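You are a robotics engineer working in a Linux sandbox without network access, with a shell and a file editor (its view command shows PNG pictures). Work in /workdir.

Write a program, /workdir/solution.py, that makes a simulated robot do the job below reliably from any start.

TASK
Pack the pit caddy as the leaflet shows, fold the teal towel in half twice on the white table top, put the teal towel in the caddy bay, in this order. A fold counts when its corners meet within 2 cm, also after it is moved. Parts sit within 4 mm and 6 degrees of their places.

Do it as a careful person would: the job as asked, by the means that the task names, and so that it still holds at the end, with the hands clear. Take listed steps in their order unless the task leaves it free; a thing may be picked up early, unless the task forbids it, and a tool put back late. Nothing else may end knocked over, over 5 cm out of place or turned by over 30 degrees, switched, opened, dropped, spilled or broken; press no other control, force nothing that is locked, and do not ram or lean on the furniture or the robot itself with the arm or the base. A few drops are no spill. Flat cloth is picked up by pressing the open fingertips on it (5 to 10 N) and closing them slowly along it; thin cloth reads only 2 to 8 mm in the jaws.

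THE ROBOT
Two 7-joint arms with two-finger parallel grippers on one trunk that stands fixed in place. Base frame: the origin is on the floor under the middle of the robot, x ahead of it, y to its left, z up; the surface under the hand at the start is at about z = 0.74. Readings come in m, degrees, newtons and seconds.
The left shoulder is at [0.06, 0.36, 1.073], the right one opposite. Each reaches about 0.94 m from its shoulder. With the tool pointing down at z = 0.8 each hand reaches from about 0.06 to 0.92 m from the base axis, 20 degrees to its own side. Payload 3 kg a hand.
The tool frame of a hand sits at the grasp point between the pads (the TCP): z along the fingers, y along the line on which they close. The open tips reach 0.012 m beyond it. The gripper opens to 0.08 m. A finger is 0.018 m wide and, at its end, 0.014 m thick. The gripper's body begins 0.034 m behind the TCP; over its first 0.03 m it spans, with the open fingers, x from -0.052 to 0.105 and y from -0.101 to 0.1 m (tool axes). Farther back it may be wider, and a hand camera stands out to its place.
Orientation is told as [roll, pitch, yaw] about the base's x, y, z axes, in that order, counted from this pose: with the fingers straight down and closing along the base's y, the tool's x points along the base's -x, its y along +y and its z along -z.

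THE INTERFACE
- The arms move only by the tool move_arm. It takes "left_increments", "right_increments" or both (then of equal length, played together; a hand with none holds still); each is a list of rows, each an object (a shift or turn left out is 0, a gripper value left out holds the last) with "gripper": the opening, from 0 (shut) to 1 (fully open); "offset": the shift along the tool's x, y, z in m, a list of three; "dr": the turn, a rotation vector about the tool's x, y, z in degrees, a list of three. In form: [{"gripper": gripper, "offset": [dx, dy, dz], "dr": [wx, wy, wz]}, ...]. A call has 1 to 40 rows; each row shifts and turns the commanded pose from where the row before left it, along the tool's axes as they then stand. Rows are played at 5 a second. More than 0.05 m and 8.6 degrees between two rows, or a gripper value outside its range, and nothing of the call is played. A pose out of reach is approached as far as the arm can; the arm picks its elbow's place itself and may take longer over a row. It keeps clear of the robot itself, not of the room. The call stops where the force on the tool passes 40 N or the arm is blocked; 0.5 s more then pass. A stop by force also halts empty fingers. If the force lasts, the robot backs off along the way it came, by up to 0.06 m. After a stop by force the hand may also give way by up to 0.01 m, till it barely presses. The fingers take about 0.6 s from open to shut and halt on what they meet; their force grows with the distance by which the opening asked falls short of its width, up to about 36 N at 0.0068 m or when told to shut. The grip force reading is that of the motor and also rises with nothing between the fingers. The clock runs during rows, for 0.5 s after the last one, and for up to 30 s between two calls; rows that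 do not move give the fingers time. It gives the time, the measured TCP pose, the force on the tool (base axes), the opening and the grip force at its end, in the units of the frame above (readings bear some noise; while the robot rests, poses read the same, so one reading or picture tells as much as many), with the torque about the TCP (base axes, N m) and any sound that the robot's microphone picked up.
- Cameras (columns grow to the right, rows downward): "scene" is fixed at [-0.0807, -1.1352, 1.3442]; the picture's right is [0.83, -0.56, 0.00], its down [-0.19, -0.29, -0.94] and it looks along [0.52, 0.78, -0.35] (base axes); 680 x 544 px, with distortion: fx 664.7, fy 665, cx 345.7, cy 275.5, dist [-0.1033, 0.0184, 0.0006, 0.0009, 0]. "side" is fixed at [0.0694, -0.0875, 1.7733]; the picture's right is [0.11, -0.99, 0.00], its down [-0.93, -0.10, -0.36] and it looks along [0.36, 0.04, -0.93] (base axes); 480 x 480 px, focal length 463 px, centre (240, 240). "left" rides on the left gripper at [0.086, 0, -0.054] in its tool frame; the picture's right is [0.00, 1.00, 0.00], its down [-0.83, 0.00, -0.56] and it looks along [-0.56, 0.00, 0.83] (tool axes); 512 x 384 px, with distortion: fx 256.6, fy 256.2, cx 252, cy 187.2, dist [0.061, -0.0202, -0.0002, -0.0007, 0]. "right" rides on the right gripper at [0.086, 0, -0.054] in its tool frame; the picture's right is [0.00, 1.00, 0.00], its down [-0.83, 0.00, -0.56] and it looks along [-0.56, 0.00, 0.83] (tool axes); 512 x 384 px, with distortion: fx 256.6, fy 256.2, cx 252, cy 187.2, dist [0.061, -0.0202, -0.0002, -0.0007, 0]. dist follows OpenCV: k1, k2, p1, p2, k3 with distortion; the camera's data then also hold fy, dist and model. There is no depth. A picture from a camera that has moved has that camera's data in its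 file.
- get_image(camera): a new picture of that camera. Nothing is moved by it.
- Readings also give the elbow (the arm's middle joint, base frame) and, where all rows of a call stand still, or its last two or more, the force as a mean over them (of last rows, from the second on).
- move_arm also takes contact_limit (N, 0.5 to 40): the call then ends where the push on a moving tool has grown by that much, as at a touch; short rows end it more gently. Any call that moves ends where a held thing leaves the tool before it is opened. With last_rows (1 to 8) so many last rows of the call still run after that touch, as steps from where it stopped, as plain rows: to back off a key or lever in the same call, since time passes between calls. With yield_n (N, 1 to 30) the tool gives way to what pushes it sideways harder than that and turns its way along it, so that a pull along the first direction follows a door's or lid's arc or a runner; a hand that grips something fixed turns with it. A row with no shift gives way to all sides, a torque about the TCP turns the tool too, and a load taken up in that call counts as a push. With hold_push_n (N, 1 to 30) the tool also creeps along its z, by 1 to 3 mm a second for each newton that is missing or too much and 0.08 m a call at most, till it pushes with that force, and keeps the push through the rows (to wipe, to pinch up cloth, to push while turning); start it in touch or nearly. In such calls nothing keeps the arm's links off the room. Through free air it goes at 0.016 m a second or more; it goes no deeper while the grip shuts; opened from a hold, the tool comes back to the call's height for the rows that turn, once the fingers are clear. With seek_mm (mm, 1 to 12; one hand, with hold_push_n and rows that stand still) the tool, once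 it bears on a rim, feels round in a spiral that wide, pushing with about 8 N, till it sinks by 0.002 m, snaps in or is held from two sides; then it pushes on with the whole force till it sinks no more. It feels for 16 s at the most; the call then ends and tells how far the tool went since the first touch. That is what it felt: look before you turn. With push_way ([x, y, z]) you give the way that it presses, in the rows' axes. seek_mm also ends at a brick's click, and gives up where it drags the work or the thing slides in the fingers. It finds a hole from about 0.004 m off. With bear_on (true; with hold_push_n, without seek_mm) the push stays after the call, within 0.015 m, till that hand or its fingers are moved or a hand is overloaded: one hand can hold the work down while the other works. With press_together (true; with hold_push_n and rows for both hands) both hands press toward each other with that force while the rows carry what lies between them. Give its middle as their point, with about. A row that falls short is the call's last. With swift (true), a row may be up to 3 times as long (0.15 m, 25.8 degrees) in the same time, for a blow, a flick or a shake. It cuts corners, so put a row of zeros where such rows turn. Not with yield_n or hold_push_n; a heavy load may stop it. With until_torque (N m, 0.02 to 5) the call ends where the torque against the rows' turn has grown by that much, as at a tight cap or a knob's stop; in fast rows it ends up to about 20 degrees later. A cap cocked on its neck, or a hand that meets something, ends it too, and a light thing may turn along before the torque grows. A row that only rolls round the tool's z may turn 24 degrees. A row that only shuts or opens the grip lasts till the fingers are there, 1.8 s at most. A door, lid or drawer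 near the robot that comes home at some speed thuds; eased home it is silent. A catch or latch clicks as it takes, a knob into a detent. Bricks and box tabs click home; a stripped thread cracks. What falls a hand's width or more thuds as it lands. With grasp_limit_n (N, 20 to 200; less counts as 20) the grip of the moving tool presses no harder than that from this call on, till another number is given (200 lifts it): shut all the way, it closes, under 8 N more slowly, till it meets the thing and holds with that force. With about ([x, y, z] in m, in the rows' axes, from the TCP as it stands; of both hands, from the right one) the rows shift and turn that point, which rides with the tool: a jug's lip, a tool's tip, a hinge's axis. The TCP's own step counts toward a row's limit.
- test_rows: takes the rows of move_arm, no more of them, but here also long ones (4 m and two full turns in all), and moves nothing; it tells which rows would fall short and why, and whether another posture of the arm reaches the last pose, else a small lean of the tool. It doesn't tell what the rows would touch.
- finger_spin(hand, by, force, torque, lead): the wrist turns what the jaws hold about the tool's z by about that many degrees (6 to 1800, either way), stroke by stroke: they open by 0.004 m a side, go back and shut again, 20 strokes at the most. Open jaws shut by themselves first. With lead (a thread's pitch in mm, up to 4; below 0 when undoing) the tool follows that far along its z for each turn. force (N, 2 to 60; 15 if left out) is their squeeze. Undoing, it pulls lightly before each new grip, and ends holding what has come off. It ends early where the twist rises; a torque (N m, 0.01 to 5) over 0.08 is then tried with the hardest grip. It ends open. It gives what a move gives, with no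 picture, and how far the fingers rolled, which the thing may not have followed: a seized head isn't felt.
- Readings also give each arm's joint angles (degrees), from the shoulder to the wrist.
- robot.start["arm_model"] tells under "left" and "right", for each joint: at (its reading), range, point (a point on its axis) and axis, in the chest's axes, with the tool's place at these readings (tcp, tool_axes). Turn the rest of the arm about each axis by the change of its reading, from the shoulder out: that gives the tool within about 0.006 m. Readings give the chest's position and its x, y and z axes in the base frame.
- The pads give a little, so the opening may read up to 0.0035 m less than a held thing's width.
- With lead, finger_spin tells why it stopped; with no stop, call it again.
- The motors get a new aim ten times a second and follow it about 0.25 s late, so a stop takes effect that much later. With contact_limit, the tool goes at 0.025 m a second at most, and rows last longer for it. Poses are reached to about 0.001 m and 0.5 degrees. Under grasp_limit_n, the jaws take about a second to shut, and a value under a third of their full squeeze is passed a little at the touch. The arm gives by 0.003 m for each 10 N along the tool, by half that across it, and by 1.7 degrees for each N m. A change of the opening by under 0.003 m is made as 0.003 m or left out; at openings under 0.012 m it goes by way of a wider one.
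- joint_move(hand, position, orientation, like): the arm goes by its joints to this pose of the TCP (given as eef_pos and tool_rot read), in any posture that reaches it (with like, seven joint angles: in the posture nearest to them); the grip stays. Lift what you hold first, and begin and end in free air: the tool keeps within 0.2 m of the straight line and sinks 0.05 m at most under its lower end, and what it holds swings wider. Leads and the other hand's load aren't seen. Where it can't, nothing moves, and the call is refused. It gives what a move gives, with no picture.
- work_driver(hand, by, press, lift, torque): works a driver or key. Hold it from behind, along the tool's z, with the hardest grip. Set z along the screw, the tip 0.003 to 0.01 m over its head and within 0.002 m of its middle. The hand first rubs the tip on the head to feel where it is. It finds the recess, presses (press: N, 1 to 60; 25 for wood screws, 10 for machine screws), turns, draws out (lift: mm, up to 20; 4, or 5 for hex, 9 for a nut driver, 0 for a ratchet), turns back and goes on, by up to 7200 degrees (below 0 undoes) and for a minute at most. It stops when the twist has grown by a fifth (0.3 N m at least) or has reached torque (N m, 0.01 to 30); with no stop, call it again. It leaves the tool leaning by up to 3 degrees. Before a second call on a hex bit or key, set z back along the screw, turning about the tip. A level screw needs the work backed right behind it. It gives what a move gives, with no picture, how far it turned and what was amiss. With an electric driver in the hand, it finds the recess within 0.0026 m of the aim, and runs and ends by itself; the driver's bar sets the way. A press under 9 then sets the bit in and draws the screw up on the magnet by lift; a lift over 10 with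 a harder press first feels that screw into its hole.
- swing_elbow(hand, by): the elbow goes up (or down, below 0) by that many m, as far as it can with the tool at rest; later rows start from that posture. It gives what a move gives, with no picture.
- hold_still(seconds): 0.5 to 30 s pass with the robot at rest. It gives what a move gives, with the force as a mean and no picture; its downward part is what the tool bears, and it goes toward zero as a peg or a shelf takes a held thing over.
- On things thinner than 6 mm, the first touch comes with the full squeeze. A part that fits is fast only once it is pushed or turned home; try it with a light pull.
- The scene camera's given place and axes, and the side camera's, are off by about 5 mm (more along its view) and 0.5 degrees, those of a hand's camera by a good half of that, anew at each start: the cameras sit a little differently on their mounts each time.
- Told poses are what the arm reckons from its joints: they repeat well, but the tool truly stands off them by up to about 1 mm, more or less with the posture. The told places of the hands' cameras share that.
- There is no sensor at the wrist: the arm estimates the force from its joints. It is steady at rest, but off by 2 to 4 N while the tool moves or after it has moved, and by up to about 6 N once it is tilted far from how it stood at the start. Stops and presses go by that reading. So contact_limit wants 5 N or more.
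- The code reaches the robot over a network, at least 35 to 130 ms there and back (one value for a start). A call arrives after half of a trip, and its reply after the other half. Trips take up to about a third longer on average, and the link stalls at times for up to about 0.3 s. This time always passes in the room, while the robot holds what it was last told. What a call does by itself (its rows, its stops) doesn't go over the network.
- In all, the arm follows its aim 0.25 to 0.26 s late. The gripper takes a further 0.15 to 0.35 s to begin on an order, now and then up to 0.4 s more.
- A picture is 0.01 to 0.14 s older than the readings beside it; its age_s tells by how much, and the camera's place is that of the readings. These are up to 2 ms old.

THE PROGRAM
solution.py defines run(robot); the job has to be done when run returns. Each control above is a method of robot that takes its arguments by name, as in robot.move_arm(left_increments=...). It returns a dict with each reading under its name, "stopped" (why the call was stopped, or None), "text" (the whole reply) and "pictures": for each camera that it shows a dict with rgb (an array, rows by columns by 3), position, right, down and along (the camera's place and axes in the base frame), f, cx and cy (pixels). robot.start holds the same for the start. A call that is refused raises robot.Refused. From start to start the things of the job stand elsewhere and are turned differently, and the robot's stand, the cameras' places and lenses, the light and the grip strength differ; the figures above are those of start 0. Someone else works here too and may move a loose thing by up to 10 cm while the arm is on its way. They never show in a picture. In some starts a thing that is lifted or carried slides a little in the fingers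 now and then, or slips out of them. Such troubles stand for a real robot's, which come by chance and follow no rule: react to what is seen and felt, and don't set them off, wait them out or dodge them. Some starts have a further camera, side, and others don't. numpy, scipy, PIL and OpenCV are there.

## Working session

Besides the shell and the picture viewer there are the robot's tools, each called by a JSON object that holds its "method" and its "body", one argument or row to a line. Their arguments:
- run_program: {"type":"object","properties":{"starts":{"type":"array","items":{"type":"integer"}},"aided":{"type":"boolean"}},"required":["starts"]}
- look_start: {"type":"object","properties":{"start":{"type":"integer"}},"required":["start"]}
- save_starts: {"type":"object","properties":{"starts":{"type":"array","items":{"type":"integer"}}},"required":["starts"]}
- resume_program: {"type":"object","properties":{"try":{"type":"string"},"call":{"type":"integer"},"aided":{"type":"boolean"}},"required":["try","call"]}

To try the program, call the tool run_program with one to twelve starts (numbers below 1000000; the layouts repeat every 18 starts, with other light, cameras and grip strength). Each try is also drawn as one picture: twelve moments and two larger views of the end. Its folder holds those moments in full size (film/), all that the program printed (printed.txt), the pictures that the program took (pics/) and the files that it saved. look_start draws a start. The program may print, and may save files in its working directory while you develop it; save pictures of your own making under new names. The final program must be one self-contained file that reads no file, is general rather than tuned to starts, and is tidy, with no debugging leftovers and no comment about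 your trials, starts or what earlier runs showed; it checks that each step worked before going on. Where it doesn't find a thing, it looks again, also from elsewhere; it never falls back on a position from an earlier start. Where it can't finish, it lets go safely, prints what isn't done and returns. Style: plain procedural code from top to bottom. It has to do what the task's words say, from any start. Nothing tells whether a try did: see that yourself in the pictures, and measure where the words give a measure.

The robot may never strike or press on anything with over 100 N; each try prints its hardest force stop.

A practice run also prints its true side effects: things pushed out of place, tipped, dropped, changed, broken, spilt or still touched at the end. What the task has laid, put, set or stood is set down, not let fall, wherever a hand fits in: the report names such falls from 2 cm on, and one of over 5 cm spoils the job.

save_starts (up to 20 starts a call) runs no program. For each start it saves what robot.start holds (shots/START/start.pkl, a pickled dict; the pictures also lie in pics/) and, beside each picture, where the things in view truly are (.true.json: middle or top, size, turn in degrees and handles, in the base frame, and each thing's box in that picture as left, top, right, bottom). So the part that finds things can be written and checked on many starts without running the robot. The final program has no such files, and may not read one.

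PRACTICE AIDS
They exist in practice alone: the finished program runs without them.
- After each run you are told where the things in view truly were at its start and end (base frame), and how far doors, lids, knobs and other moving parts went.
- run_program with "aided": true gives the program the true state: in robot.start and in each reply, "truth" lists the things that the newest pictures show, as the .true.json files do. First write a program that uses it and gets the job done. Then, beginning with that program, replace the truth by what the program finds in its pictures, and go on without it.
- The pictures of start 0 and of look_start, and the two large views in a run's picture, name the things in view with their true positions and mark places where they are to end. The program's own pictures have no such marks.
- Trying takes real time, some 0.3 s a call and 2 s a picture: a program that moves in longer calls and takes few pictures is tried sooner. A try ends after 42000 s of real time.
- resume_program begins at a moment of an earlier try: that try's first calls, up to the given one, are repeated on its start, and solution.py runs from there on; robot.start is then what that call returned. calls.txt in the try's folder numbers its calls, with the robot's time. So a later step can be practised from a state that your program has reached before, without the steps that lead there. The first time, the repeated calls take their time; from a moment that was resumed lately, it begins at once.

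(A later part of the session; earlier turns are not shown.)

```bash
cd /workdir; ls; wc -l src/*.py; cat build.sh; cat w/e5.py
```

```text
build.sh
ckpt
pics
runs
shots
solution.py
src
start0
w
    80 src/a_base.py
   189 src/b_cam.py
   195 src/c_move.py
   100 src/d_world.py
   280 src/e_find.py
   131 src/f_survey.py
   371 src/g_pack.py
   274 src/h_towel_see.py
   370 src/i_towel.py
   301 src/j_fold.py
    19 src/y_run.py
  2310 total
#!/bin/bash
# ./build.sh [extra files...]  -> solution.py
cd /workdir && python3 w/lint.py && cat src/*.py "$@" > solution.py && python3 -c "import solution" && wc -l solution.py

# ---- batch: own verifier decides, truth logged
ROUNDS = 70
def tgap(robot, tag):
    c = truth_corners(); w = state["way"]
    if c is None or not w.any(): log("GAP", tag, "none"); return 1.0
    d = c - c.mean(0); g = length(c[:, None] - c).max()
    log("GAP", tag, round(g * 1000), np.round(np.c_[d[:, :2] @ w, d[:, :2] @ left_of(w) * -state["hems"], c[:, 2] - .74] * 1000).ravel()); return g
_tr = take_ridge
def take_ridge(robot, first, *a):
    r = _tr(robot, first, *a)
    log("RIDGE", first, r, state["width"], state["pose"]); return r
_sp = see_packet
def see_packet(robot):
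    v, o = _sp(robot); _D["bay"] = o is not None and (np.abs(caddy_spots(o) - BAY) < BAY_HALF + 0.002).all()
    _D["g"] = tgap(robot, "bay" if _D["bay"] else "table")
    return v, o
for _n in ("rise_at", "shade_step", "neat_corner", "corners_meet", "sits_in"): _wrap(_n, args=False)
_st = stow_towel
def stow_towel(robot):
    r = _st(robot); log("STOWED", r, _D["g"]); return r
_ft = pack_towel
def pack_towel(robot):
    state["rounds"] = MOST_ROUNDS - ROUNDS; log("PACKED"); _ft(robot); log("DONE")
    print("rounds", state["rounds"] - MOST_ROUNDS + ROUNDS, "gap", _D["g"])
```

```bash
cd /workdir; cat src/g_pack.py
```

```text
# ---------------------------------------------------------------- packing the caddy

# Where a part is held, counted from its foot: when it stands, to stand it up, and where else it may be to shift it.
GRIP_HEIGHTS = {"wheel": (0.021, 0.0125), "pack": (0.082, 0.072, 0.048, 0.024), "bottle": (0.0705, 0.044, 0.02)}
# The hand's pitch for packing. A wheel is held aslant, so that the post passes beside the hand.
PACKING_PITCHES = {"wheel": (38,), "pack": (0, 20), "bottle": (0, 20)}
SHIFTING_PITCHES, RIGHTING_PITCHES = (0, -20, 20), (42, 55, -20, -33)
GRIP_FORCE, GRIP_ROOM, RELEASE_ROOM = 25, 0.018, 0.006


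def grip_at(pose, part):
    """The part as seen from the tool frame at this pose, with its width between the fingers."""
    axes = tool_axes(pose).T @ part["axes"]
    width = {"wheel": 2 * WHEEL_RADIUS, "pack": PACK_SIZE[np.abs(axes[1]).argmax()],
             "bottle": 0.0176 if stands(part) else 0.028}[part["kind"]]
    return {"width": width, **part, "foot": (part["foot"] - pose[:3]) @ tool_axes(pose), "axes": axes}


def span_of(grip):
    """How wide the part is between the open fingers, which is more than its width if it lies askew."""
    points = part_cloud(grip)
    between = (np.abs(points[:, 0]) < 0.012) & (np.abs(points[:, 2]) < 0.011)
    return max(grip["width"], 2 * np.abs(points[between, 1]).max(initial=0) - 0.001)


def in_hand(hand, grip):
    pose = state["pose"][hand]
    return {**grip, "foot": pose[:3] + tool_axes(pose) @ grip["foot"], "axes": tool_axes(pose) @ grip["axes"]}


def holding_pose(hand, grip, goal):
    """The pose at which the held part is at the goal."""
    axes = goal["axes"] @ grip["axes"].T
    pose = pose_from(goal["foot"] - axes @ grip["foot"], axes)
    pose[5] = wrist_yaw(hand, pose, pose[5])[0]
    return pose


def rating(hand, pose, opening, room, cloud):
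    """How good a pose is for the hand, if it comes down on it with room to spare; None if it won't do."""
    load = effort({hand: np.array([pose, raised(pose, 0.12)])})
    if load >= 1:
        return None
    gap = room * 0.7
    for by in (0, 0.02, 0.05):
        gap = min(gap, clearance(raised(pose, by), opening + room, cloud) + by / 50)
        if gap < room / 5:
            return None
    return gap - 0.006 * load - 2e-5 * abs(pose[5]) - 1e-4 * abs(pose[4])


def near_to(part, cloud):
    return cloud[np.linalg.norm(cloud - part["foot"], axis=1) < 0.33]


def grasps_for(hand, part, pitches, cloud):
    """Poses in which a hand can take the part, the best first, without those that have failed twice."""
    axis, heights = part["axes"][:, 2], GRIP_HEIGHTS[part["kind"]]
    heights = heights[:1] if stands(part) else heights[1:] if pitches == SHIFTING_PITCHES else heights[1:2]
    first = heading(part["axes"][:, 0] if stands(part) else axis)
    any_yaw = pitches == SHIFTING_PITCHES or (stands(part) and part["kind"] != "pack")
    cloud, rated = near_to(part, cloud), []
    for height, yaw, pitch in lattice(heights, first + np.arange(0, 360, 10 if any_yaw else 180), pitches):
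        place = np.maximum(part["foot"] + axis * height, [-1, -1, state["table"] + 0.018])
        pose = np.r_[place, 0, pitch, wrist_yaw(hand, place, yaw)[0]]
        grip = grip_at(pose, part)
        opening = span_of(grip)
        failures = sum(length((pose - old)[:3]) < 0.008 and length((pose - old)[3:]) < 15 for old in state["failed"])
        value = rating(hand, pose, opening, GRIP_ROOM, cloud) if opening + GRIP_ROOM < 0.08 and failures < 2 else None
        if value is not None:
            rated.append((value - opening + grip["width"] - 0.02 * (heights[0] - height), pose))
    return [pose for _, pose in sorted(rated, key=lambda pair: -pair[0])]


def puts_for(hand, grip, goals, cloud):
    """The goals to which the hand can bring the held part, each with the hand's pose there, the best first."""
    rated = []
    for goal in goals:
        pose = holding_pose(hand, grip, goal)
        if abs(pose[3]) < 5 and abs(pose[4]) < 72:
            value = rating(hand, pose, grip["width"], RELEASE_ROOM, near_to(goal, cloud))
            if value is not None:
                rated.append((value - goal["cost"], goal, pose))
    return [(goal, pose) for _, goal, pose in sorted(rated, key=lambda entry: -entry[0])]


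def carry_height(start, end, cloud):
    """A height at which the hand and its part pass over everything between two poses."""
    lowest = POST_TOP + 0.015 + max(start[2], end[2] if abs(start[4] - end[4]) > 5 else 0) - state["table"]
    for height in np.arange(lowest, SAFE_HEIGHT, 0.03):
        if all(clearance(at_height(pose, height), 0.08, cloud) > 0.015 for pose in segment(start, end, 12)):
            return height
    return SAFE_HEIGHT


def plan_transfer(robot, hand, part, goals, pitches):
    """How a hand can bring the part to one of the goals: its grasp, that goal and the height between; or None."""
    cloud = obstacles([part])
    grasps, tests = grasps_for(hand, part, pitches, cloud), 0
    while grasps and goals and tests < 16:
        grasp = grasps[0]
        grasps = [other for other in grasps if np.abs(other - grasp).max() > 12 or length((other - grasp)[:3]) > 0.02]
        tests += 1
        if not in_reach(robot, {hand: [at_height(grasp, 0.2), grasp]}):
            continue
        for goal, put in puts_for(hand, grip_at(grasp, part), goals, cloud)[:7:2]:
            height = carry_height(grasp, put, cloud)
            above = at_height(grasp, height)
            tests += 1
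            if in_reach(robot, {hand: [above, grasp, above, at_height(put, height), put]}):
                return grasp, goal, height
    return None


def nothing_moved(view):
    """Whether the loose parts that show in this view are still where they were found."""
    for part in state["parts"]:
        distance = np.linalg.norm(middle_of(part) - view["at"])
        nearer = [part_cloud(other) for other in state["parts"]
                  if np.linalg.norm(middle_of(other) - view["at"]) < distance - 1e-6]
        if distance < 0.35 and part_likeness([covered(view, nearer + packed_clouds())], part,
                                             in_view=0.12, unseen=1.0) < 0.25:
            return False
    return True


def holds(hand, grip):
    return abs(state["width"][hand] + 0.001 - grip["width"]) < 0.004


def let_go(robot, hand, height):
    """Opens the fingers a little and draws the hand straight up to this height."""
    set_jaws(robot, hand, state["width"][hand] + RELEASE_ROOM + 0.001)
    go(robot, hand, raised(state["aim"][hand], 0.025), step=0.01)
    go(robot, hand, at_height(state["aim"][hand], height))


def pick_up(robot, hand, part, grasp, height):
    """Takes the part and lifts it; returns how it sits in the hand, or None."""
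    grip, hover = grip_at(grasp, part), at_height(grasp, max(height, 0.2))
    hover[4] = max(hover[4], 0)
    state["failed"].append(grasp)
    if hop(robot, {hand: hover}, opening=span_of(grip) + GRIP_ROOM):
        return None
    for over in (max(0.04, state["table"] + 0.095 - grasp[2]), 0.0):
        view = look(robot, hand)
        part, share = refit([view], part)
        if share < 0.3 or part_likeness([view], part, unseen=0.8) < 0.35 or (over and not nothing_moved(view)):
            return None
        grasp = holding_pose(hand, grip, part)
        trust_readings(hand)
        pace = {"step": 0.02} if over else {"step": 0.003, "contact_limit": 8}
        if go(robot, hand, raised(grasp, over), **pace):
            return None
    width = set_jaws(robot, hand, 0, grasp_limit_n=GRIP_FORCE) + 0.001
    if not grip["width"] - 0.004 < width < span_of(grip) + 0.004:
        let_go(robot, hand, height)
        return None
    grip = grip_at(state["pose"][hand], {**part, "width": width})
    grip["foot"][1] = 0.0
    seen, share = refit([look(robot, hand)], in_hand(hand, grip), (0.002, 0.0002, 0, 0, 0, 0), turn(grasp[5]))
    if share > 0.5:
        grip = grip_at(state["pose"][hand], seen)
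    if go(robot, hand, raised(grasp, 0.03), step=0.015) is None:
        go(robot, hand, at_height(grasp, height))
    state["failed"].pop()
    return grip


def check_grip(view, hand, grip):
    """How the part sits in the hand now that it may have slid; None if it is gone."""
    if not holds(hand, grip):
        return None
    frame = turn(state["pose"][hand][5])
    seen, share = refit([view], in_hand(hand, grip), (0.0003, 0, 0.004, 0, 0, 0), frame, (12, 6, 3, 2))
    for leeway in ((0.004, 0.002, 0.004, 0, 0, 0), (0.004, 0, 0.004, 0, 8, 0)):
        freer, better = refit([view], seen, leeway, frame, (16, 10, 6, 3, 2))
        if better > max(share + 0.15, 0.5):
            seen, share = freer, better
    return grip_at(state["pose"][hand], seen) if share > 0.4 else grip


def carry(robot, hand, grip, goal, height):
    """Brings the held part over the goal; False if it is lost or the arm doesn't get there."""
    for _ in range(3):
        if not holds(hand, grip):
            return False
        if go(robot, hand, at_height(state["aim"][hand], height),
              at_height(holding_pose(hand, grip, goal), height)) is None:
            return True
    return False


def set_down(robot, hand, grip, goal, height):
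    """Carries the held part to a free place on the table, or as far as the arm gets, and leaves it there."""
    arrived = carry(robot, hand, grip, goal, height)
    grip = check_grip(look(robot, hand), hand, grip)
    if grip is not None:
        put = holding_pose(hand, grip, goal)
        if arrived:
            go(robot, hand, raised(put, 0.02), step=0.02)
        go(robot, hand, at_height(state["aim"][hand], put[2] - state["table"] - 0.004), contact_limit=6)
        let_go(robot, hand, height)


def seat_goal(seat, spin, lift):
    """The part in its seat, turned about its axis and released a little over its rest."""
    part = seated(seat)
    return {**part, "foot": part["foot"] + UP * lift, "axes": turn(spin) @ part["axes"],
            "spin": spin, "lift": lift, "cost": 0.3 * lift}


def insert(robot, grip, seat, goal, height):
    """Lowers the left hand's part into its seat. Returns whether it went in, and the grip if it is still held."""
    clear = seat["rim"] - seat["rest"] - goal["lift"]
    for nudge in ((0, 0), (0, 0), (1, 0), (-1, 0), (0, 1), (0, -1)):
        if not carry(robot, "left", grip, goal, height):
            break
        for close in (False, True):
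            view = look(robot, "left")
            grip = check_grip(view, "left", grip)
            if grip is None:
                return False, None
            if not follow_caddy(covered(view, [part_cloud(in_hand("left", grip))]), search=not close) and not close:
                return False, grip
            goal = seat_goal(seat, goal["spin"], goal["lift"])
            put = holding_pose("left", grip, goal) + np.r_[0.0015 * np.array(nudge), 0, 0, 0, 0]
            trust_readings("left")
            if np.linalg.norm(put[:2] - state["aim"]["left"][:2]) > 0.004:
                go(robot, "left", np.r_[put[:2], state["aim"]["left"][2], put[3:]])
            go(robot, "left", raised(put, clear + (0.004 if close else 0.012)), step=0.02)
        for push in (6, 10):
            go(robot, "left", raised(put, 0 if goal["lift"] else -0.002), contact_limit=push)
            if state["pose"]["left"][2] < put[2] + 0.003 and holds("left", grip):
                return True, grip
    return False, grip if holds("left", grip) else None


def free_places(part, count=6):
    """Points on the bare table, near the caddy and far from other things, where there is room for the part."""
    cells = table_cells(0.03)
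    cells = cells[cells[:, 2] == state["table"]]
    round_about = cells[:, None] + np.vstack([arc(0.07, 0, count=8), np.zeros(3)])
    white = np.nan_to_num([sample(layer(view, "white"), project(view, round_about)) for view in state["views"]])
    cells = cells[white.max(axis=0).min(axis=1) > 0.5]
    room = cKDTree(obstacles([part])[:, :2]).query(cells[:, :2])[0]
    merit = np.minimum(room, 0.13) - 0.15 * np.linalg.norm(cells - in_caddy([0.03, -0.25]), axis=1)
    merit[room < (0.045 if stands(part) else 0.065)] = -np.inf
    places = []
    while len(places) < count and np.isfinite(merit).any():
        places.append(cells[merit.argmax()])
        merit[np.linalg.norm(cells - places[-1], axis=1) < 0.05] = -np.inf
    return places


def transfer(robot, part, goals, pitches):
    """Has one of the hands bring the part to one of the goals on the table; False if neither can."""
    for hand in HANDS:
        if goals and grasps_for(hand, part, pitches, obstacles([part])):
            hop(robot, {OTHER[hand]: rest_pose(OTHER[hand])})
            plan = plan_transfer(robot, hand, part, goals, pitches)
            if plan:
                grip = pick_up(robot, hand, part, plan[0], plan[2])
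                if grip is not None:
                    set_down(robot, hand, grip, *plan[1:])
                return True
    return False


def shift(robot, part, least):
    """Stands the part where it can be taken for packing, or lays it where it can be stood up.

    A standing part goes at least so far. A wheel is laid flat by setting it on its rim, nearly level.
    """
    kind, cloud, places = part["kind"], obstacles([part]), free_places(part)

    def goals_for(axes, height):
        return [{**resting_at(part, place, turn(yaw) @ axes, height), "cost": 0.0005 * rank}
                for rank, place in enumerate(places) for yaw in range(0, 360, 30)]

    standing = goals_for(np.eye(3), HEIGHTS[kind] / 2)
    if kind == "pack":
        standing = [goal for goal in standing if grasps_for("left", goal, PACKING_PITCHES[kind], cloud)]
    else:
        standing = [goal for first in range(0, len(standing), 12) for goal in standing[first:first + 12]
                    * bool(grasps_for("left", standing[first], PACKING_PITCHES[kind], cloud))]
    if stands(part):
        return transfer(robot, part, [goal for goal in standing if length(goal["foot"] - part["foot"]) >= least],
                        SHIFTING_PITCHES)
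    if kind == "wheel":
        standing = goals_for(turn(0, 25), 0.024) + goals_for(turn(0, 155), 0.024)
    if transfer(robot, part, standing, RIGHTING_PITCHES):
        return True
    level = CADDY_FLOOR * (np.abs(caddy_spots(middle_of(part))) < CADDY_HALF).all()
    lying = [goal for goal in goals_for(part["axes"], middle_of(part)[2] - state["table"] - level)
             if any(puts_for("left", grip_at(grasp, goal), standing[:24], cloud)
                    for grasp in grasps_for("left", goal, RIGHTING_PITCHES, cloud))]
    return transfer(robot, part, lying, SHIFTING_PITCHES)


def make_room(robot, parts):
    """Shifts one of these parts, which can't be packed from where they are, or else a part next to one."""
    def distance(other):
        return min(length(other["foot"] - part["foot"]) for part in parts)

    for part in sorted(state["parts"], key=distance):
        least = 0.06 if distance(part) else 0.02 * (part["kind"] != "pack")
        if distance(part) < 0.17 and shift(robot, part, least):
            return


def sits_in(view, seat):
    seen, _ = refit([view], seated(seat), (0.002, 0.002, 0.002, 0, 0, 2))
    return part_likeness([view], seen, above=0.01 if seat["kind"] == "wheel" else 0.05) > 0.4


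def fill_seat(robot, seat):
    """One attempt at bringing a fitting part into the seat."""
    unwind(robot)
    survey(robot)
    hop(robot, {"right": rest_pose("right")})
    kind = seat["kind"]
    fitting = [part for part in state["parts"] if (part["kind"], part["colour"]) == (kind, seat["colour"])]
    goals = [seat_goal(seat, spin, lift) for spin in range(0, 360, 180 if kind == "pack" else 10)
             for lift in ((0.0, 0.004, 0.008, 0.012, 0.015) if kind == "wheel" else (0.0,))]
    for part in sorted(filter(stands, fitting), key=lambda part: np.linalg.norm(part["foot"][:2] - state["caddy"][:2])):
        plan = plan_transfer(robot, "left", part, goals, PACKING_PITCHES[kind])
        if plan:
            break
    else:
        if fitting:
            make_room(robot, fitting)
        return
    grasp, goal, height = plan
    grip = pick_up(robot, "left", part, grasp, height)
    if grip is None:
        return
    went_in, grip = insert(robot, grip, seat, goal, height)
    if went_in:
        let_go(robot, "left", 0.18)
        view = look(robot, "left")
        follow_caddy(covered(view, [part_cloud(seated(seat))]), search=False)
        seat["filled"] = sits_in(view, seat)
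    elif grip is not None:
        set_down(robot, "left", grip, part, height)


def pack_caddy(robot):
    for seat in state["seats"]:
        for _ in range(16):
            fill_seat(robot, seat)
            if seat["filled"]:
                break
        else:
            raise Unfinished(f"a {seat['colour']} {seat['kind']} could not be packed, "
                             "so the rest of the caddy and the towel are left as they are")
    state["parts"] = []


def check_caddy(robot):
    """Looks whether the packed parts still sit in their places; the top wheel stands for the whole stack."""
    doubtful = state["seats"][3:]
    for aside in (0.0, -0.07, 0.06):
        view = look_from(robot, "left", np.r_[in_caddy([0.15, aside], 0.27), 0, 25, 0])
        follow_caddy(view)
        doubtful = [seat for seat in doubtful if not sits_in(view, seat)]
        if not doubtful:
            return
    raise Unfinished(", ".join(f"a {seat['colour']} {seat['kind']} is no longer in its place" for seat in doubtful))
```

```bash
cd /workdir; ls runs/103_start83 | head; grep -n "" runs/103_start83/log.txt | awk -F: '$1>0' | cut -c1-260 | grep -n -E "^[0-9]+:\[?(1[1-5][0-9])[] ]" | head -120
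```

```text
calls.txt
film
film.png
log.txt
looks.pkl
looks1.pkl
looks2.pkl
pics
printed.txt
solution.py
```

```bash
cd /workdir; head -5 runs/103_start83/log.txt | cut -c1-250; cat w/dev.py; cat src/c_move.py src/d_world.py
```

```text
   2    1.8 find_mount -> [[-0.0014 -0.0009  0.0017  0.      0.     -0.169 ], 0.9] 
   4    1.8 find_mount -> [[ 0.0018  0.0003 -0.0043  0.      0.      0.2355], 0.98] 
   5    1.8  refit_caddy [view3l, view5r] [0.461 0.274 0.   ] [8, 6, 4, 3, 2] -> [[ 0.4615  0.2803 -0.0745], 0.8172] 
   5    1.8  refit_caddy [view3l, view5r] [  0.461   0.274 180.   ] [8, 6, 4, 3, 2] -> [[  0.4619   0.2802 179.9649], 0.4737] 
   5    1.8 find_caddy -> [ 0.4615  0.2803 -0.0745] 


# ---------------- DEV instrumentation (not part of the final program)
import pickle as _pk, time as _tm, traceback as _tb, sys as _sys
np.set_printoptions(suppress=True, precision=4, linewidth=250)
_D = {"n": 0, "depth": 0, "looks": 0}
def _fmt(x):
    if isinstance(x, dict):
        if "foot" in x: return "<%s %s %s z%s y%.0f%s>" % (x["colour"], x["kind"], (x["foot"]*1000).round(1), np.degrees(x["axes"][:2,2]).round(1), heading(x["axes"][:,0]), " s%.2f" % x["score"] if "score" in x else "")
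        if "raw" in x: return "view%s" % x.get("id", "")
        if "spot" in x: return "seat(%s %s %.3f)" % (x["colour"], x["kind"], x["rest"])
        return "{" + ",".join("%s:%s" % (k, _fmt(v)) for k, v in x.items()) + "}"
    if isinstance(x, np.ndarray): return str(x.round(4)) if x.size < 13 else "arr%s" % (x.shape,)
    if isinstance(x, (list, tuple)): return "[" + ", ".join(map(_fmt, x[:12])) + "]"
    if isinstance(x, (float, np.floating)): return "%.4g" % x
    if hasattr(x, "move_arm"): return ""
    return str(x)
def log(*a):
    with open("log.txt", "a") as f: f.write("%4d %6.1f %s%s\n" % (_D["n"], state.get("reply", {}).get("t", 0), " " * _D["depth"], " ".join(map(_fmt, a))))
def _wrap(name, args=True, pre=False, extra=None):
    f = globals().get(name)
    if f is None: return
    def g(*a, **k):
        if pre: log(">", name, *(a if args else ()))
        _D["depth"] += 1; t = _tm.process_time()
        try: r = f(*a, **k)
        finally: _D["depth"] -= 1
        log(name, *(a if args and not pre else ()), "->", r, *(extra() if extra else ()), "cpu%.1f" % (_tm.process_time() - t) if _tm.process_time() - t > 1 else "")
        return r
    globals()[name] = g
_look = look
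def look(robot, hand):
    v = _look(robot, hand); _D["looks"] += 1; v["id"] = "%d%s" % (_D["n"], hand[0])
    p = _D["pic"]
    with open("looks%s.pkl" % (_D["looks"] // 100 or ""), "ab") as f:
        _pk.dump(dict(n=_D["n"], hand=hand, by=_sys._getframe(1).f_code.co_name, pic={k: x for k, x in p.items() if k != "rgb"}, png=cv2.imencode(".png", p["rgb"])[1], pose=v["pose"], width=state["width"][hand], mount=state["mount"].get(hand), truth=_D.get("truth"),
                      state={k: x for k, x in state.items() if k not in ("views", "reply", "heaps")}), f)
    return v
class _Robot:
    def __init__(s, r): s.r = r; s.start = r.start; s.Refused = r.Refused
    def __getattr__(s, name):
        f = getattr(s.r, name)
        def g(**k):
            _D["n"] += 1
            try: r = f(**k)
            except s.Refused as e: log("REFUSED", name, str(e)[:200]); raise
            if "truth" in r: _D["truth"] = r["truth"]
            if name == "get_image": _D["pic"] = r["pictures"][k["camera"]]
            elif name in ("swing_elbow", "joint_move"): log("SWING" if name[0] == "s" else "UNWIND", _sys._getframe(1).f_code.co_name, k["hand"], state["reply"][k["hand"] + "_elbow"], r[k["hand"] + "_elbow"], np.round(state["reply"][k["hand"] + "_joint angles"]), np.round(r[k["hand"] + "_joint angles"]))
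            elif name == "test_rows":
                if "fall short" in r["text"]: log("short:", r["text"][:130].replace("\n", " "))
            else:
                snd = [l for l in r["text"].splitlines() if "sound" in l.lower() or "heard" in l.lower()]
                extra = [l for l in r["text"].splitlines() if "out of reach" in l or (l.split(":")[0] not in r and not l.startswith(("chest", "left_", "right_", "t:")))]
                if "blocked" in str(r.get("stopped")): log("BLOCK", r["left_elbow"], r["right_elbow"], np.round(r["left_joint angles"]), np.round(r["right_joint angles"]))
                if extra and not r.get("stopped"): log("TEXT", " | ".join(extra)[:400])
                if r.get("stopped") or snd or "contact_limit" in k or "hold_push_n" in k:
                    log("STOP" if r.get("stopped") else "move", str(r.get("stopped")).replace("the force on the tool changed by as much as was asked","touch")[:330], snd, *[(h[0], np.array(r[h + "_eef_pos"]), np.array(r[h + "_force"]), r[h + "_gripper_width"], *((np.array(r[h + "_torque"]), np.array(r[h + "_tool_rot"])) if "hold_push_n" in k else ())) for h in HANDS if h + "_increments" in k])
            return r
        return g
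for _n in ("find_caddy", "find_leaflet", "find_mount", "nothing_moved", "in_reach"): _wrap(_n, args=False)
for _n in ("refit_caddy",): _wrap(_n)
for _n in ("check_grip", "set_jaws"): _wrap(_n)
_wrap("plan_transfer", args=False)
for _n in ("fill_seat", "pick_up", "insert", "shift", "set_down"): _wrap(_n, pre=True)
_wrap("survey", extra=lambda: (len(state["views"]), state["parts"]))
_pl = part_likeness
def part_likeness(views, part, *a, **k):
    r = _pl(views, part, *a, **k)
    if _sys._getframe(1).f_code.co_name in ("pick_up", "fill_seat") or (_sys._getframe(1).f_code.co_name == "nothing_moved" and r < 0.5): log("likeness", views, part, r)
    return r
_run = run
def run(robot):
    try: _run(_Robot(robot))
    except Exception: log(_tb.format_exc()); print(_tb.format_exc()[-600:])
    log("END", [s["filled"] for s in state["seats"]]); _pk.dump({k: x for k, x in state.items() if k not in ("views", "reply")}, open("state.pkl", "wb"))
    print("calls", _D["n"], "looks", _D["looks"], "filled", sum(s["filled"] for s in state["seats"]))
for _n in ("plan_lift", "free_hems"): _wrap(_n, args=False)
_wrap("reach_lay", args=False, extra=lambda: (state["way"], state["aim"]["left"].round(2), state["aim"]["right"].round(2)))
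_wrap("nip", extra=lambda: (state["width"],))
for _n in ("pull_taut", "edge_near"): _wrap(_n)
for _n in ("fold_along", "fold_across", "take_ridge", "draw_packet", "give_up"): _wrap(_n, pre=True)
_wrap("lift_towel", args=False, pre=True); _wrap("lay_flat", pre=True)
_lo = loop_of
def loop_of(o, *a):
    r = _lo(o, *a); c, st = rectangle_of(o); log("RECT", (length(np.roll(c, -1, 0) - c) * 1000).round(), round(st * 1000, 1), "->", r); return r

_wrap("take_corner", args=False)
def plane_img(v, lo, hi, res=.001):
    P = np.stack(np.broadcast_arrays(np.arange(hi[0], lo[0], -res)[:, None], np.arange(hi[1], lo[1], -res)[None], .742), -1)
    uv = project(v, P).astype(np.float32)
    return np.uint8(255 * np.clip(cv2.remap(v["rgb"], uv[..., 0], uv[..., 1], cv2.INTER_CUBIC)[:, :, ::-1] * .7, 0, 1) ** .7).copy()
def save_img(tag, im):
    _D["snaps"] = _D.get("snaps", 0) + 1; cv2.imwrite("s%02d_%s.png" % (_D["snaps"], tag), im)
def truth_corners():
    t = [t for t in (_D.get("truth") or []) if "towel" in t["name"]]
    return np.array(t[0]["own_corners"]) if t else None
def draw_outline(views, o, tag="see"):
    mid = (o.min(0) + o.max(0)) / 2; lo, hi, res = mid - .26, mid + .26, .0012
    im = plane_img(min(views, key=lambda v: length(v["at"][:2] - mid)), lo, hi, res)
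    px = lambda p: (int((hi[1] - p[1]) / res), int((hi[0] - p[0]) / res))
    for p in o[::2]: cv2.circle(im, px(p), 0, (0, 255, 255), -1)
    for c in corners_of(o, views)[:7]:
        cv2.line(im, px(c["tip"]), px(c["tip"] + .03 * c["inward"]), (0, 0, 255), 1); cv2.putText(im, "%.2f%s" % (c["score"], "f" * int(c["flat"])), px(c["tip"] - .02 * c["inward"] + [0, .015]), 0, .45, (0, 0, 200), 1)
    tc = truth_corners()
    if tc is not None:
        for k, p in enumerate(tc): cv2.circle(im, px(p), 3, (255, 0, 255), 1); cv2.putText(im, str(k), px(p + [0, -.005, 0]), 0, .4, (255, 0, 255), 1)
        log("TRUE", tc.ravel(), np.array([length(tc[i] - tc[j]) for i, j in ((0, 1), (1, 2), (2, 3), (3, 0), (0, 2), (1, 3))]).round(3))
    cv2.putText(im, "n%d mid %.2f %.2f area %.4f" % (_D["n"], *mid, area_of(o)), (4, im.shape[0] - 6), 0, .45, (255, 0, 0), 1)
    save_img(tag, im)
_to = towel_outline
def towel_outline(views, *a, **k):
    o = _to(views, *a, **k)
    if o is not None and _sys._getframe(1).f_code.co_name in ("see_towel", "see_packet"): draw_outline(views, o)
    return o

_pl2 = plan_lift
def plan_lift(robot, o, cs):
    picks, poses = _pl2(robot, o, cs)
    name = "s%02d_see.png" % _D["snaps"]; im = cv2.imread(name); hi = centre_of(o) + .26
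    px = lambda p: (int((hi[1] - p[1]) / .0012), int((hi[0] - p[0]) / .0012))
    for p in poses.values():
        for s in (-1, 1): cv2.circle(im, px(p[:2] + s * .032 * direction(p[5] + 90)), 5, (255, 255, 255), 2)
    cv2.imwrite(name, im); return picks, poses

def scene_snap(robot, tag):
    im = robot.get_image(camera="scene")["pictures"]["scene"]["rgb"][:, :, ::-1]
    cv2.imwrite("h%02d_%s.jpg" % (_D.get("snaps", 0), tag), im)
_ho = hang_out
def hang_out(robot, hands):
    r = _ho(robot, hands); log("HANG", r, state["width"])
    if _D.get("shake_snaps"): scene_snap(robot, "b")
    return r
_wrap("fold_down", args=False, pre=True); _wrap("corner_near")

_wrap("pinch_loop", args=False); _wrap("lies_flat", args=False); _wrap("pat_tip", pre=True); _wrap("look_at_tip")


# ---------------------------------------------------------------- moving

def note(reply, exact=()):
    """Keeps the readings, and from them the estimate of each hand's commanded pose."""
    state["reply"] = reply
    for hand in HANDS:
        pose = np.array(list(reply[hand + "_eef_pos"]) + list(reply[hand + "_tool_rot"]), float)
        aim = state["aim"].get(hand, pose)
        pose[3:] = aim[3:] + wrap(pose[3:] - aim[3:])
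        error = pose - aim
        near = np.linalg.norm(error[:3]) < 0.002 and np.abs(error[3:]).max() < 0.8
        state["aim"][hand] = aim + error * (0.25 if near and hand not in exact else 1.0)
        state["pose"][hand] = pose
        state["width"][hand] = reply[hand + "_gripper_width"]


def rows_through(poses):
    """The rows that lead from the first pose through the others."""
    rows = []
    for a, b in zip(poses, poses[1:]):
        axes = tool_axes(a)
        twist = Rotation.from_matrix(axes.T @ tool_axes(b)).as_rotvec(degrees=True)
        rows.append({"offset": (axes.T @ (b[:3] - a[:3])).tolist(), "dr": twist.tolist()})
    return rows


def fine_paths(ways, step, swing):
    """Each hand's waypoints cut into equally many steps, from its commanded pose on."""
    paths = {hand: [state["aim"][hand]] for hand in ways}
    for goals in zip(*ways.values()):
        gaps = [np.asarray(goal, float) - paths[hand][-1] for hand, goal in zip(ways, goals)]
        count = max(max(np.linalg.norm(gap[:3]) / step, np.hypot(abs(gap[3]) + abs(gap[5]), gap[4]) / swing)
                    for gap in gaps)
        for hand, goal in zip(ways, goals):
            paths[hand] += list(segment(paths[hand][-1], goal, max(int(np.ceil(count)), 1) + 1)[1:])
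    return paths


def wall_gap(elbow):
    """How far an elbow may still swing before the arm touches the wall on the left."""
    return state["walls"][1] - 0.055 - np.asarray(elbow)[..., 1]


def mind_elbow(robot, hand):
    """Raises an elbow that has swung outward, away from the wall beside the robot."""
    elbow = state["reply"][hand + "_elbow"]
    astray = SIDE[hand] * (elbow - arm_points(hand, state["pose"][hand])[0])[1]
    if astray > (0.015 if wall_gap(elbow) < 0.08 else 0.07):
        note(robot.swing_elbow(hand=hand, by=0.2))


def roomy(hand, pose):
    """The pose, moved ahead till the elbow no longer has to swing back behind the shoulder."""
    pose = np.array(pose, float)
    while arm_points(hand, pose)[0, 0] < SHOULDERS[hand][0] - 0.005:
        pose[0] += 0.01
    return pose


def move(robot, ways, step=0.04, opening=None, **options):
    """Moves hands through their waypoints together; returns why it stopped, or None."""
    paths = fine_paths(ways, step, 7.5)
    near_wall = "left" in ways and wall_gap(arm_points("left", np.array(paths["left"]))[:, 0]).min() < 0.13
    batch = 40 if step < 0.02 else 4 if near_wall else 10
    for first in range(0, len(next(iter(paths.values()))) - 1, batch):
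        rows = {}
        for hand, path in paths.items():
            stretch = path[first:first + batch + 1]
            rows[hand + "_increments"] = rows_through(stretch)
            if opening is not None:
                rows[hand + "_increments"][0]["gripper"] = float(np.clip(opening / 0.08, 0, 1))
            state["aim"][hand] = stretch[-1]
        reply = robot.move_arm(**rows, **options)
        note(reply, exact=ways if reply["stopped"] else ())
        for hand in ways if step > 0.01 and not options else ():
            mind_elbow(robot, hand)
        if reply["stopped"] or "out of reach" in reply["text"]:
            return reply["stopped"] or "out of reach"
    return None


def go(robot, hand, *poses, **options):
    return move(robot, {hand: poses}, **options)


def trust_readings(*hands):
    """Counts the next move from the measured pose, which takes out the arm's steady error."""
    for hand in hands:
        state["aim"][hand] = state["pose"][hand].copy()


def set_jaws(robot, hand, opening, **options):
    note(robot.move_arm(**{hand + "_increments": [{"gripper": float(np.clip(opening / 0.08, 0, 1))}]}, **options))
    return state["width"][hand]


def in_reach(robot, ways):
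    """Whether the arms can follow these waypoints from where they are."""
    paths = fine_paths(ways, 1.0, 45.0)
    try:
        reply = robot.test_rows(**{hand + "_increments": rows_through(path) for hand, path in paths.items()})
    except robot.Refused:
        return False
    return "fall short" not in reply["text"]


def at_height(pose, height):
    return np.r_[pose[:2], state["table"] + height, pose[3:]]


def raised(pose, by):
    return np.asarray(pose, float) + [0, 0, by, 0, 0, 0]


SHOULDERS = {"left": np.array([0.06, 0.36, 1.073]), "right": np.array([0.06, -0.36, 1.073])}
SIDE = {"left": 1.0, "right": -1.0}


def wrist_yaw(hand, place, yaw):
    """The yaw as the wrist can reach it at this place, and how many degrees it has to spare."""
    middle = heading(np.asarray(place)[..., :2] - SHOULDERS[hand][:2]) - 45.0 * SIDE[hand]
    off = wrap(yaw - middle)
    return middle + off, 164.0 - np.abs(off)


def strain(hand, poses):
    """How awkward poses are for the arm, from 0 (easy) to 1 and more (not to be used)."""
    fingers = tool_axes(poses)[..., 2]
    wrist = poses[..., :3] - 0.207 * fingers - SHOULDERS[hand]
    stretch = length(wrist)
    bend = 10 + 100 * stretch - np.degrees(np.arcsin(dot(fingers[..., :2], unit(wrist[..., :2]))))
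    return np.max([0 * stretch, (stretch - 0.68) / 0.11, (0.42 - stretch) / 0.12, (40 - bend) / 20,
                   (60 - wrist_yaw(hand, poses, poses[..., 5])[1]) / 45], axis=0)


ARM_RADII = np.array([0.08, 0.08, 0.08, 0.08, 0.075, 0.06, 0.05, 0.035, 0.035, 0.025])


def arm_points(hand, poses):
    """Points along an arm whose elbow is up, from the elbow to the hand's camera."""
    across, along, fingers = np.moveaxis(tool_axes(poses), -1, 0)
    flange = poses[..., :3] - 0.207 * fingers - SHOULDERS[hand]
    wrist = flange - 0.088 * unit(flange - dot(flange, fingers)[..., None] * fingers)
    reach, line = length(wrist)[..., None], unit(wrist)
    out = (0.327 ** 2 - 0.393 ** 2 + reach ** 2) / (2 * reach)
    elbow = out * line + np.sqrt(np.maximum(0.327 ** 2 - out ** 2, 0)) * unit(UP - line[..., 2:] * line)
    palm = flange + 0.13 * fingers
    points = [*np.linspace(elbow, wrist, 5), flange, flange + 0.07 * fingers,
              palm + 0.07 * along, palm - 0.07 * along, palm + 0.09 * across]
    return np.stack(points, -2) + SHOULDERS[hand]


def effort(ways, apart=0.09):
    """The worst strain along the hands' ways; it counts too if the arms aren't this far apart."""
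    worst = [strain(hand, poses) for hand, poses in ways.items()]
    if len(ways) == 2:
        left, right = (arm_points(hand, ways[hand]) for hand in HANDS)
        gaps = length(left[..., None, :] - right[..., None, :, :]) - ARM_RADII - ARM_RADII[:, None]
        worst.append((apart - gaps.min(axis=(-2, -1))) / 0.08)
    return np.max(worst, axis=(0, -1))


def hand_blocks(opening):
    """The hand as boxes in its tool frame: low corners and high corners."""
    half = opening / 2
    blocks = [([-0.020, -0.102, -0.055], [0.020, 0.102, -0.034]),
              ([-0.030, -0.103, -0.125], [0.030, 0.103, -0.055]),
              ([-0.052, -0.030, -0.090], [-0.030, 0.030, -0.050]),
              ([0.072, -0.016, -0.082], [0.108, 0.016, -0.043]),
              ([0.030, -0.007, -0.105], [0.060, 0.007, -0.079]),
              ([0.060, -0.007, -0.090], [0.080, 0.007, -0.069]),
              ([-0.060, -0.090, -0.170], [0.060, 0.090, -0.125]),
              ([-0.075, -0.075, -0.290], [0.075, 0.075, -0.170])]
    for thick, top, bottom in ((0.015, -0.008, 0.012), (0.019, -0.014, -0.008), (0.023, -0.02, -0.014),
                               (0.027, -0.034, -0.02)):
        blocks.append(([-0.010, half, top], [0.010, half + thick, bottom]))
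        blocks.append(([-0.010, -half - thick, top], [0.010, -half, bottom]))
    return np.array(blocks, np.float32).transpose(1, 0, 2)


def clearance(pose, opening, cloud):
    """The least distance from the hand at this pose to the cloud's points; 0 at the table or a wall."""
    axes = tool_axes(pose)
    low, high = hand_blocks(opening)
    middles, sizes = pose[:3] + (low + high) / 2 @ axes.T, (high - low) / 2 @ np.abs(axes.T)
    if (middles - sizes)[:, 2].min() < state["table"] + 0.001 or ((middles + sizes)[:, :2] > state["walls"]).any():
        return 0.0
    local = ((cloud - pose[:3]) @ axes).astype(np.float32)
    local = local[(np.abs(local[:, :2]).max(axis=1) < 0.14) & (local[:, 2] < 0.045)]
    if not len(local):
        return 0.03
    outside = np.maximum(np.maximum(low - local[:, None], local[:, None] - high), 0)
    return min(0.03, float(np.sqrt((outside ** 2).sum(axis=2).min())))


# ---------------------------------------------------------------- the things and their shapes

BOTTLE_COLOURS = ("purple", "green", "yellow", "red")
CADDY_HALF = np.array([0.1478, 0.1277])
CADDY_CORNER, RIM_HEIGHT, FOOT_HEIGHT, FOOT_INSET = 0.012, 0.0355, 0.0015, 0.002
CADDY_WALL, CADDY_FLOOR, CADDY_DIVIDER = 0.037, 0.004, 0.042
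POST, POST_TOP = np.array([0.094, 0.088]), 0.118
SOCKETS, SOCKET_TOP = (np.array([0.094, -0.016]), np.array([0.094, -0.058])), 0.036
RINGS = {"yellow": np.array([0.120, 0.028]), "red": np.array([0.068, 0.028]),
         "purple": np.array([0.120, -0.102]), "green": np.array([0.068, -0.102])}
RING_TOP, RING_RADII = 0.028, (0.0144, 0.0180)
BAY, BAY_HALF = np.array([-0.052, 0.0]), np.array([0.092, 0.124])
WHEEL_RADIUS, WHEEL_HEIGHT = 0.029, 0.025
DISH_RADIUS = 0.022
PACK_SIZE, PACK_ROUNDING = np.array([0.025, 0.047, 0.096]), 0.0004
LABEL = np.array([[-0.0202, 0.036], [0.0202, 0.036], [0.0202, 0.0865], [-0.0202, 0.0865]])
BAND, CAP = (0.030, 0.050), (0.058, 0.074)
HEIGHTS = {"wheel": WHEEL_HEIGHT, "pack": 0.096, "bottle": 0.088}
LEAFLET_HALF, LEAFLET_SLOPE = 0.21, np.array([0.150, 0.263])


def placed(frame, points):
    """Points of a thing that stands on the table at frame (x, y, yaw), in the base frame."""
    return np.asarray(points, float) @ turn(frame[2]).T + [frame[0], frame[1], state["table"]]


def in_caddy(spot, height=0.0):
    return placed(state["caddy"], [spot[0], spot[1], height])


def caddy_spots(points):
    """Where these points lie over the caddy's floor."""
    return (np.asarray(points)[..., :2] - state["caddy"][:2]) @ turn(state["caddy"][2])[:2, :2]


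def span(low, high, gap):
    return np.linspace(low, high, int(np.ceil((high - low) / gap)) + 1)


def drum(radius, bottom, top):
    return np.vstack([arc(radius, z, count=max(4, int(radius / 0.0009))) for z in span(bottom, top, 0.007)])


def block(low, high, gap=0.007):
    return lattice(*[span(a, b, gap) for a, b in zip(low, high)])


def part_cloud(part):
    if part["kind"] == "wheel":
        points = np.vstack([drum(WHEEL_RADIUS, 0, WHEEL_HEIGHT), arc(0.015, WHEEL_HEIGHT, count=10)])
    elif part["kind"] == "pack":
        points = block(PACK_SIZE * [-0.5, -0.5, 0], PACK_SIZE * [0.5, 0.5, 1], 0.0085)
    else:
        points = np.vstack([drum(0.014, 0, 0.054), drum(0.009, 0.058, 0.074), drum(0.003, 0.081, 0.088)])
    return part["foot"] + points @ part["axes"].T


def caddy_cloud():
    u, v = CADDY_HALF
    pieces = [block([x - 0.002, -v, 0.016], [x + 0.002, v, CADDY_WALL]) for x in (0.002 - u, CADDY_DIVIDER, u - 0.002)]
    pieces += [block([-u, y - 0.002, 0.016], [u, y + 0.002, CADDY_WALL]) for y in (0.002 - v, v - 0.002)]
    pieces += [drum(0.018, 0.02, RING_TOP) + np.r_[spot, 0] for spot in RINGS.values()]
    pieces += [block([-0.027, -0.016, SOCKET_TOP], [0.027, 0.016, SOCKET_TOP]) + np.r_[spot, 0] for spot in SOCKETS]
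    pieces.append(drum(0.002, 0.01, POST_TOP) + np.r_[POST, 0])
    return placed(state["caddy"], np.vstack(pieces))


def leaflet_cloud():
    sheet = lattice(span(0, 1, 0.03), span(-LEAFLET_HALF, LEAFLET_HALF, 0.012))
    face = np.c_[sheet[:, 0] * LEAFLET_SLOPE[0], sheet[:, 1], sheet[:, 0] * LEAFLET_SLOPE[1]]
    stand = block([0.02, -LEAFLET_HALF, 0], [0.19, LEAFLET_HALF, 0.26], 0.02)
    stand = stand[stand[:, 2] * LEAFLET_SLOPE[0] < stand[:, 0] * LEAFLET_SLOPE[1]]
    return placed(state["leaflet"], np.vstack([face, stand]))


def make_seats():
    """The places in the caddy, in the leaflet's order."""
    seats = [("wheel", "dark", POST, CADDY_FLOOR + level * WHEEL_HEIGHT, POST_TOP) for level in range(4)]
    seats += [("pack", "blue", spot, CADDY_FLOOR, SOCKET_TOP) for spot in SOCKETS]
    seats += [("bottle", colour, RINGS[colour], CADDY_FLOOR, RING_TOP) for colour in BOTTLE_COLOURS]
    return [dict(zip(("kind", "colour", "spot", "rest", "rim"), seat), filled=False) for seat in seats]


def seated(seat, frame=None):
    """The part as it sits in this seat, with the caddy at frame or where it was last seen."""
    frame = state["caddy"] if frame is None else frame
    return {"kind": seat["kind"], "colour": seat["colour"], "foot": placed(frame, [*seat["spot"], seat["rest"]]),
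            "axes": turn(frame[2] + 90)}


def packed_clouds(frame=None):
    return [part_cloud(seated(seat, frame)) for seat in state["seats"] if seat["filled"]]


def obstacles(without=()):
    """Points on everything that stands on the table, except the given parts."""
    loose = [part_cloud(part) for part in state["parts"] if not any(part is other for other in without)]
    return np.vstack([caddy_cloud(), leaflet_cloud(), *state["heaps"].values(), *packed_clouds(), *loose])
```

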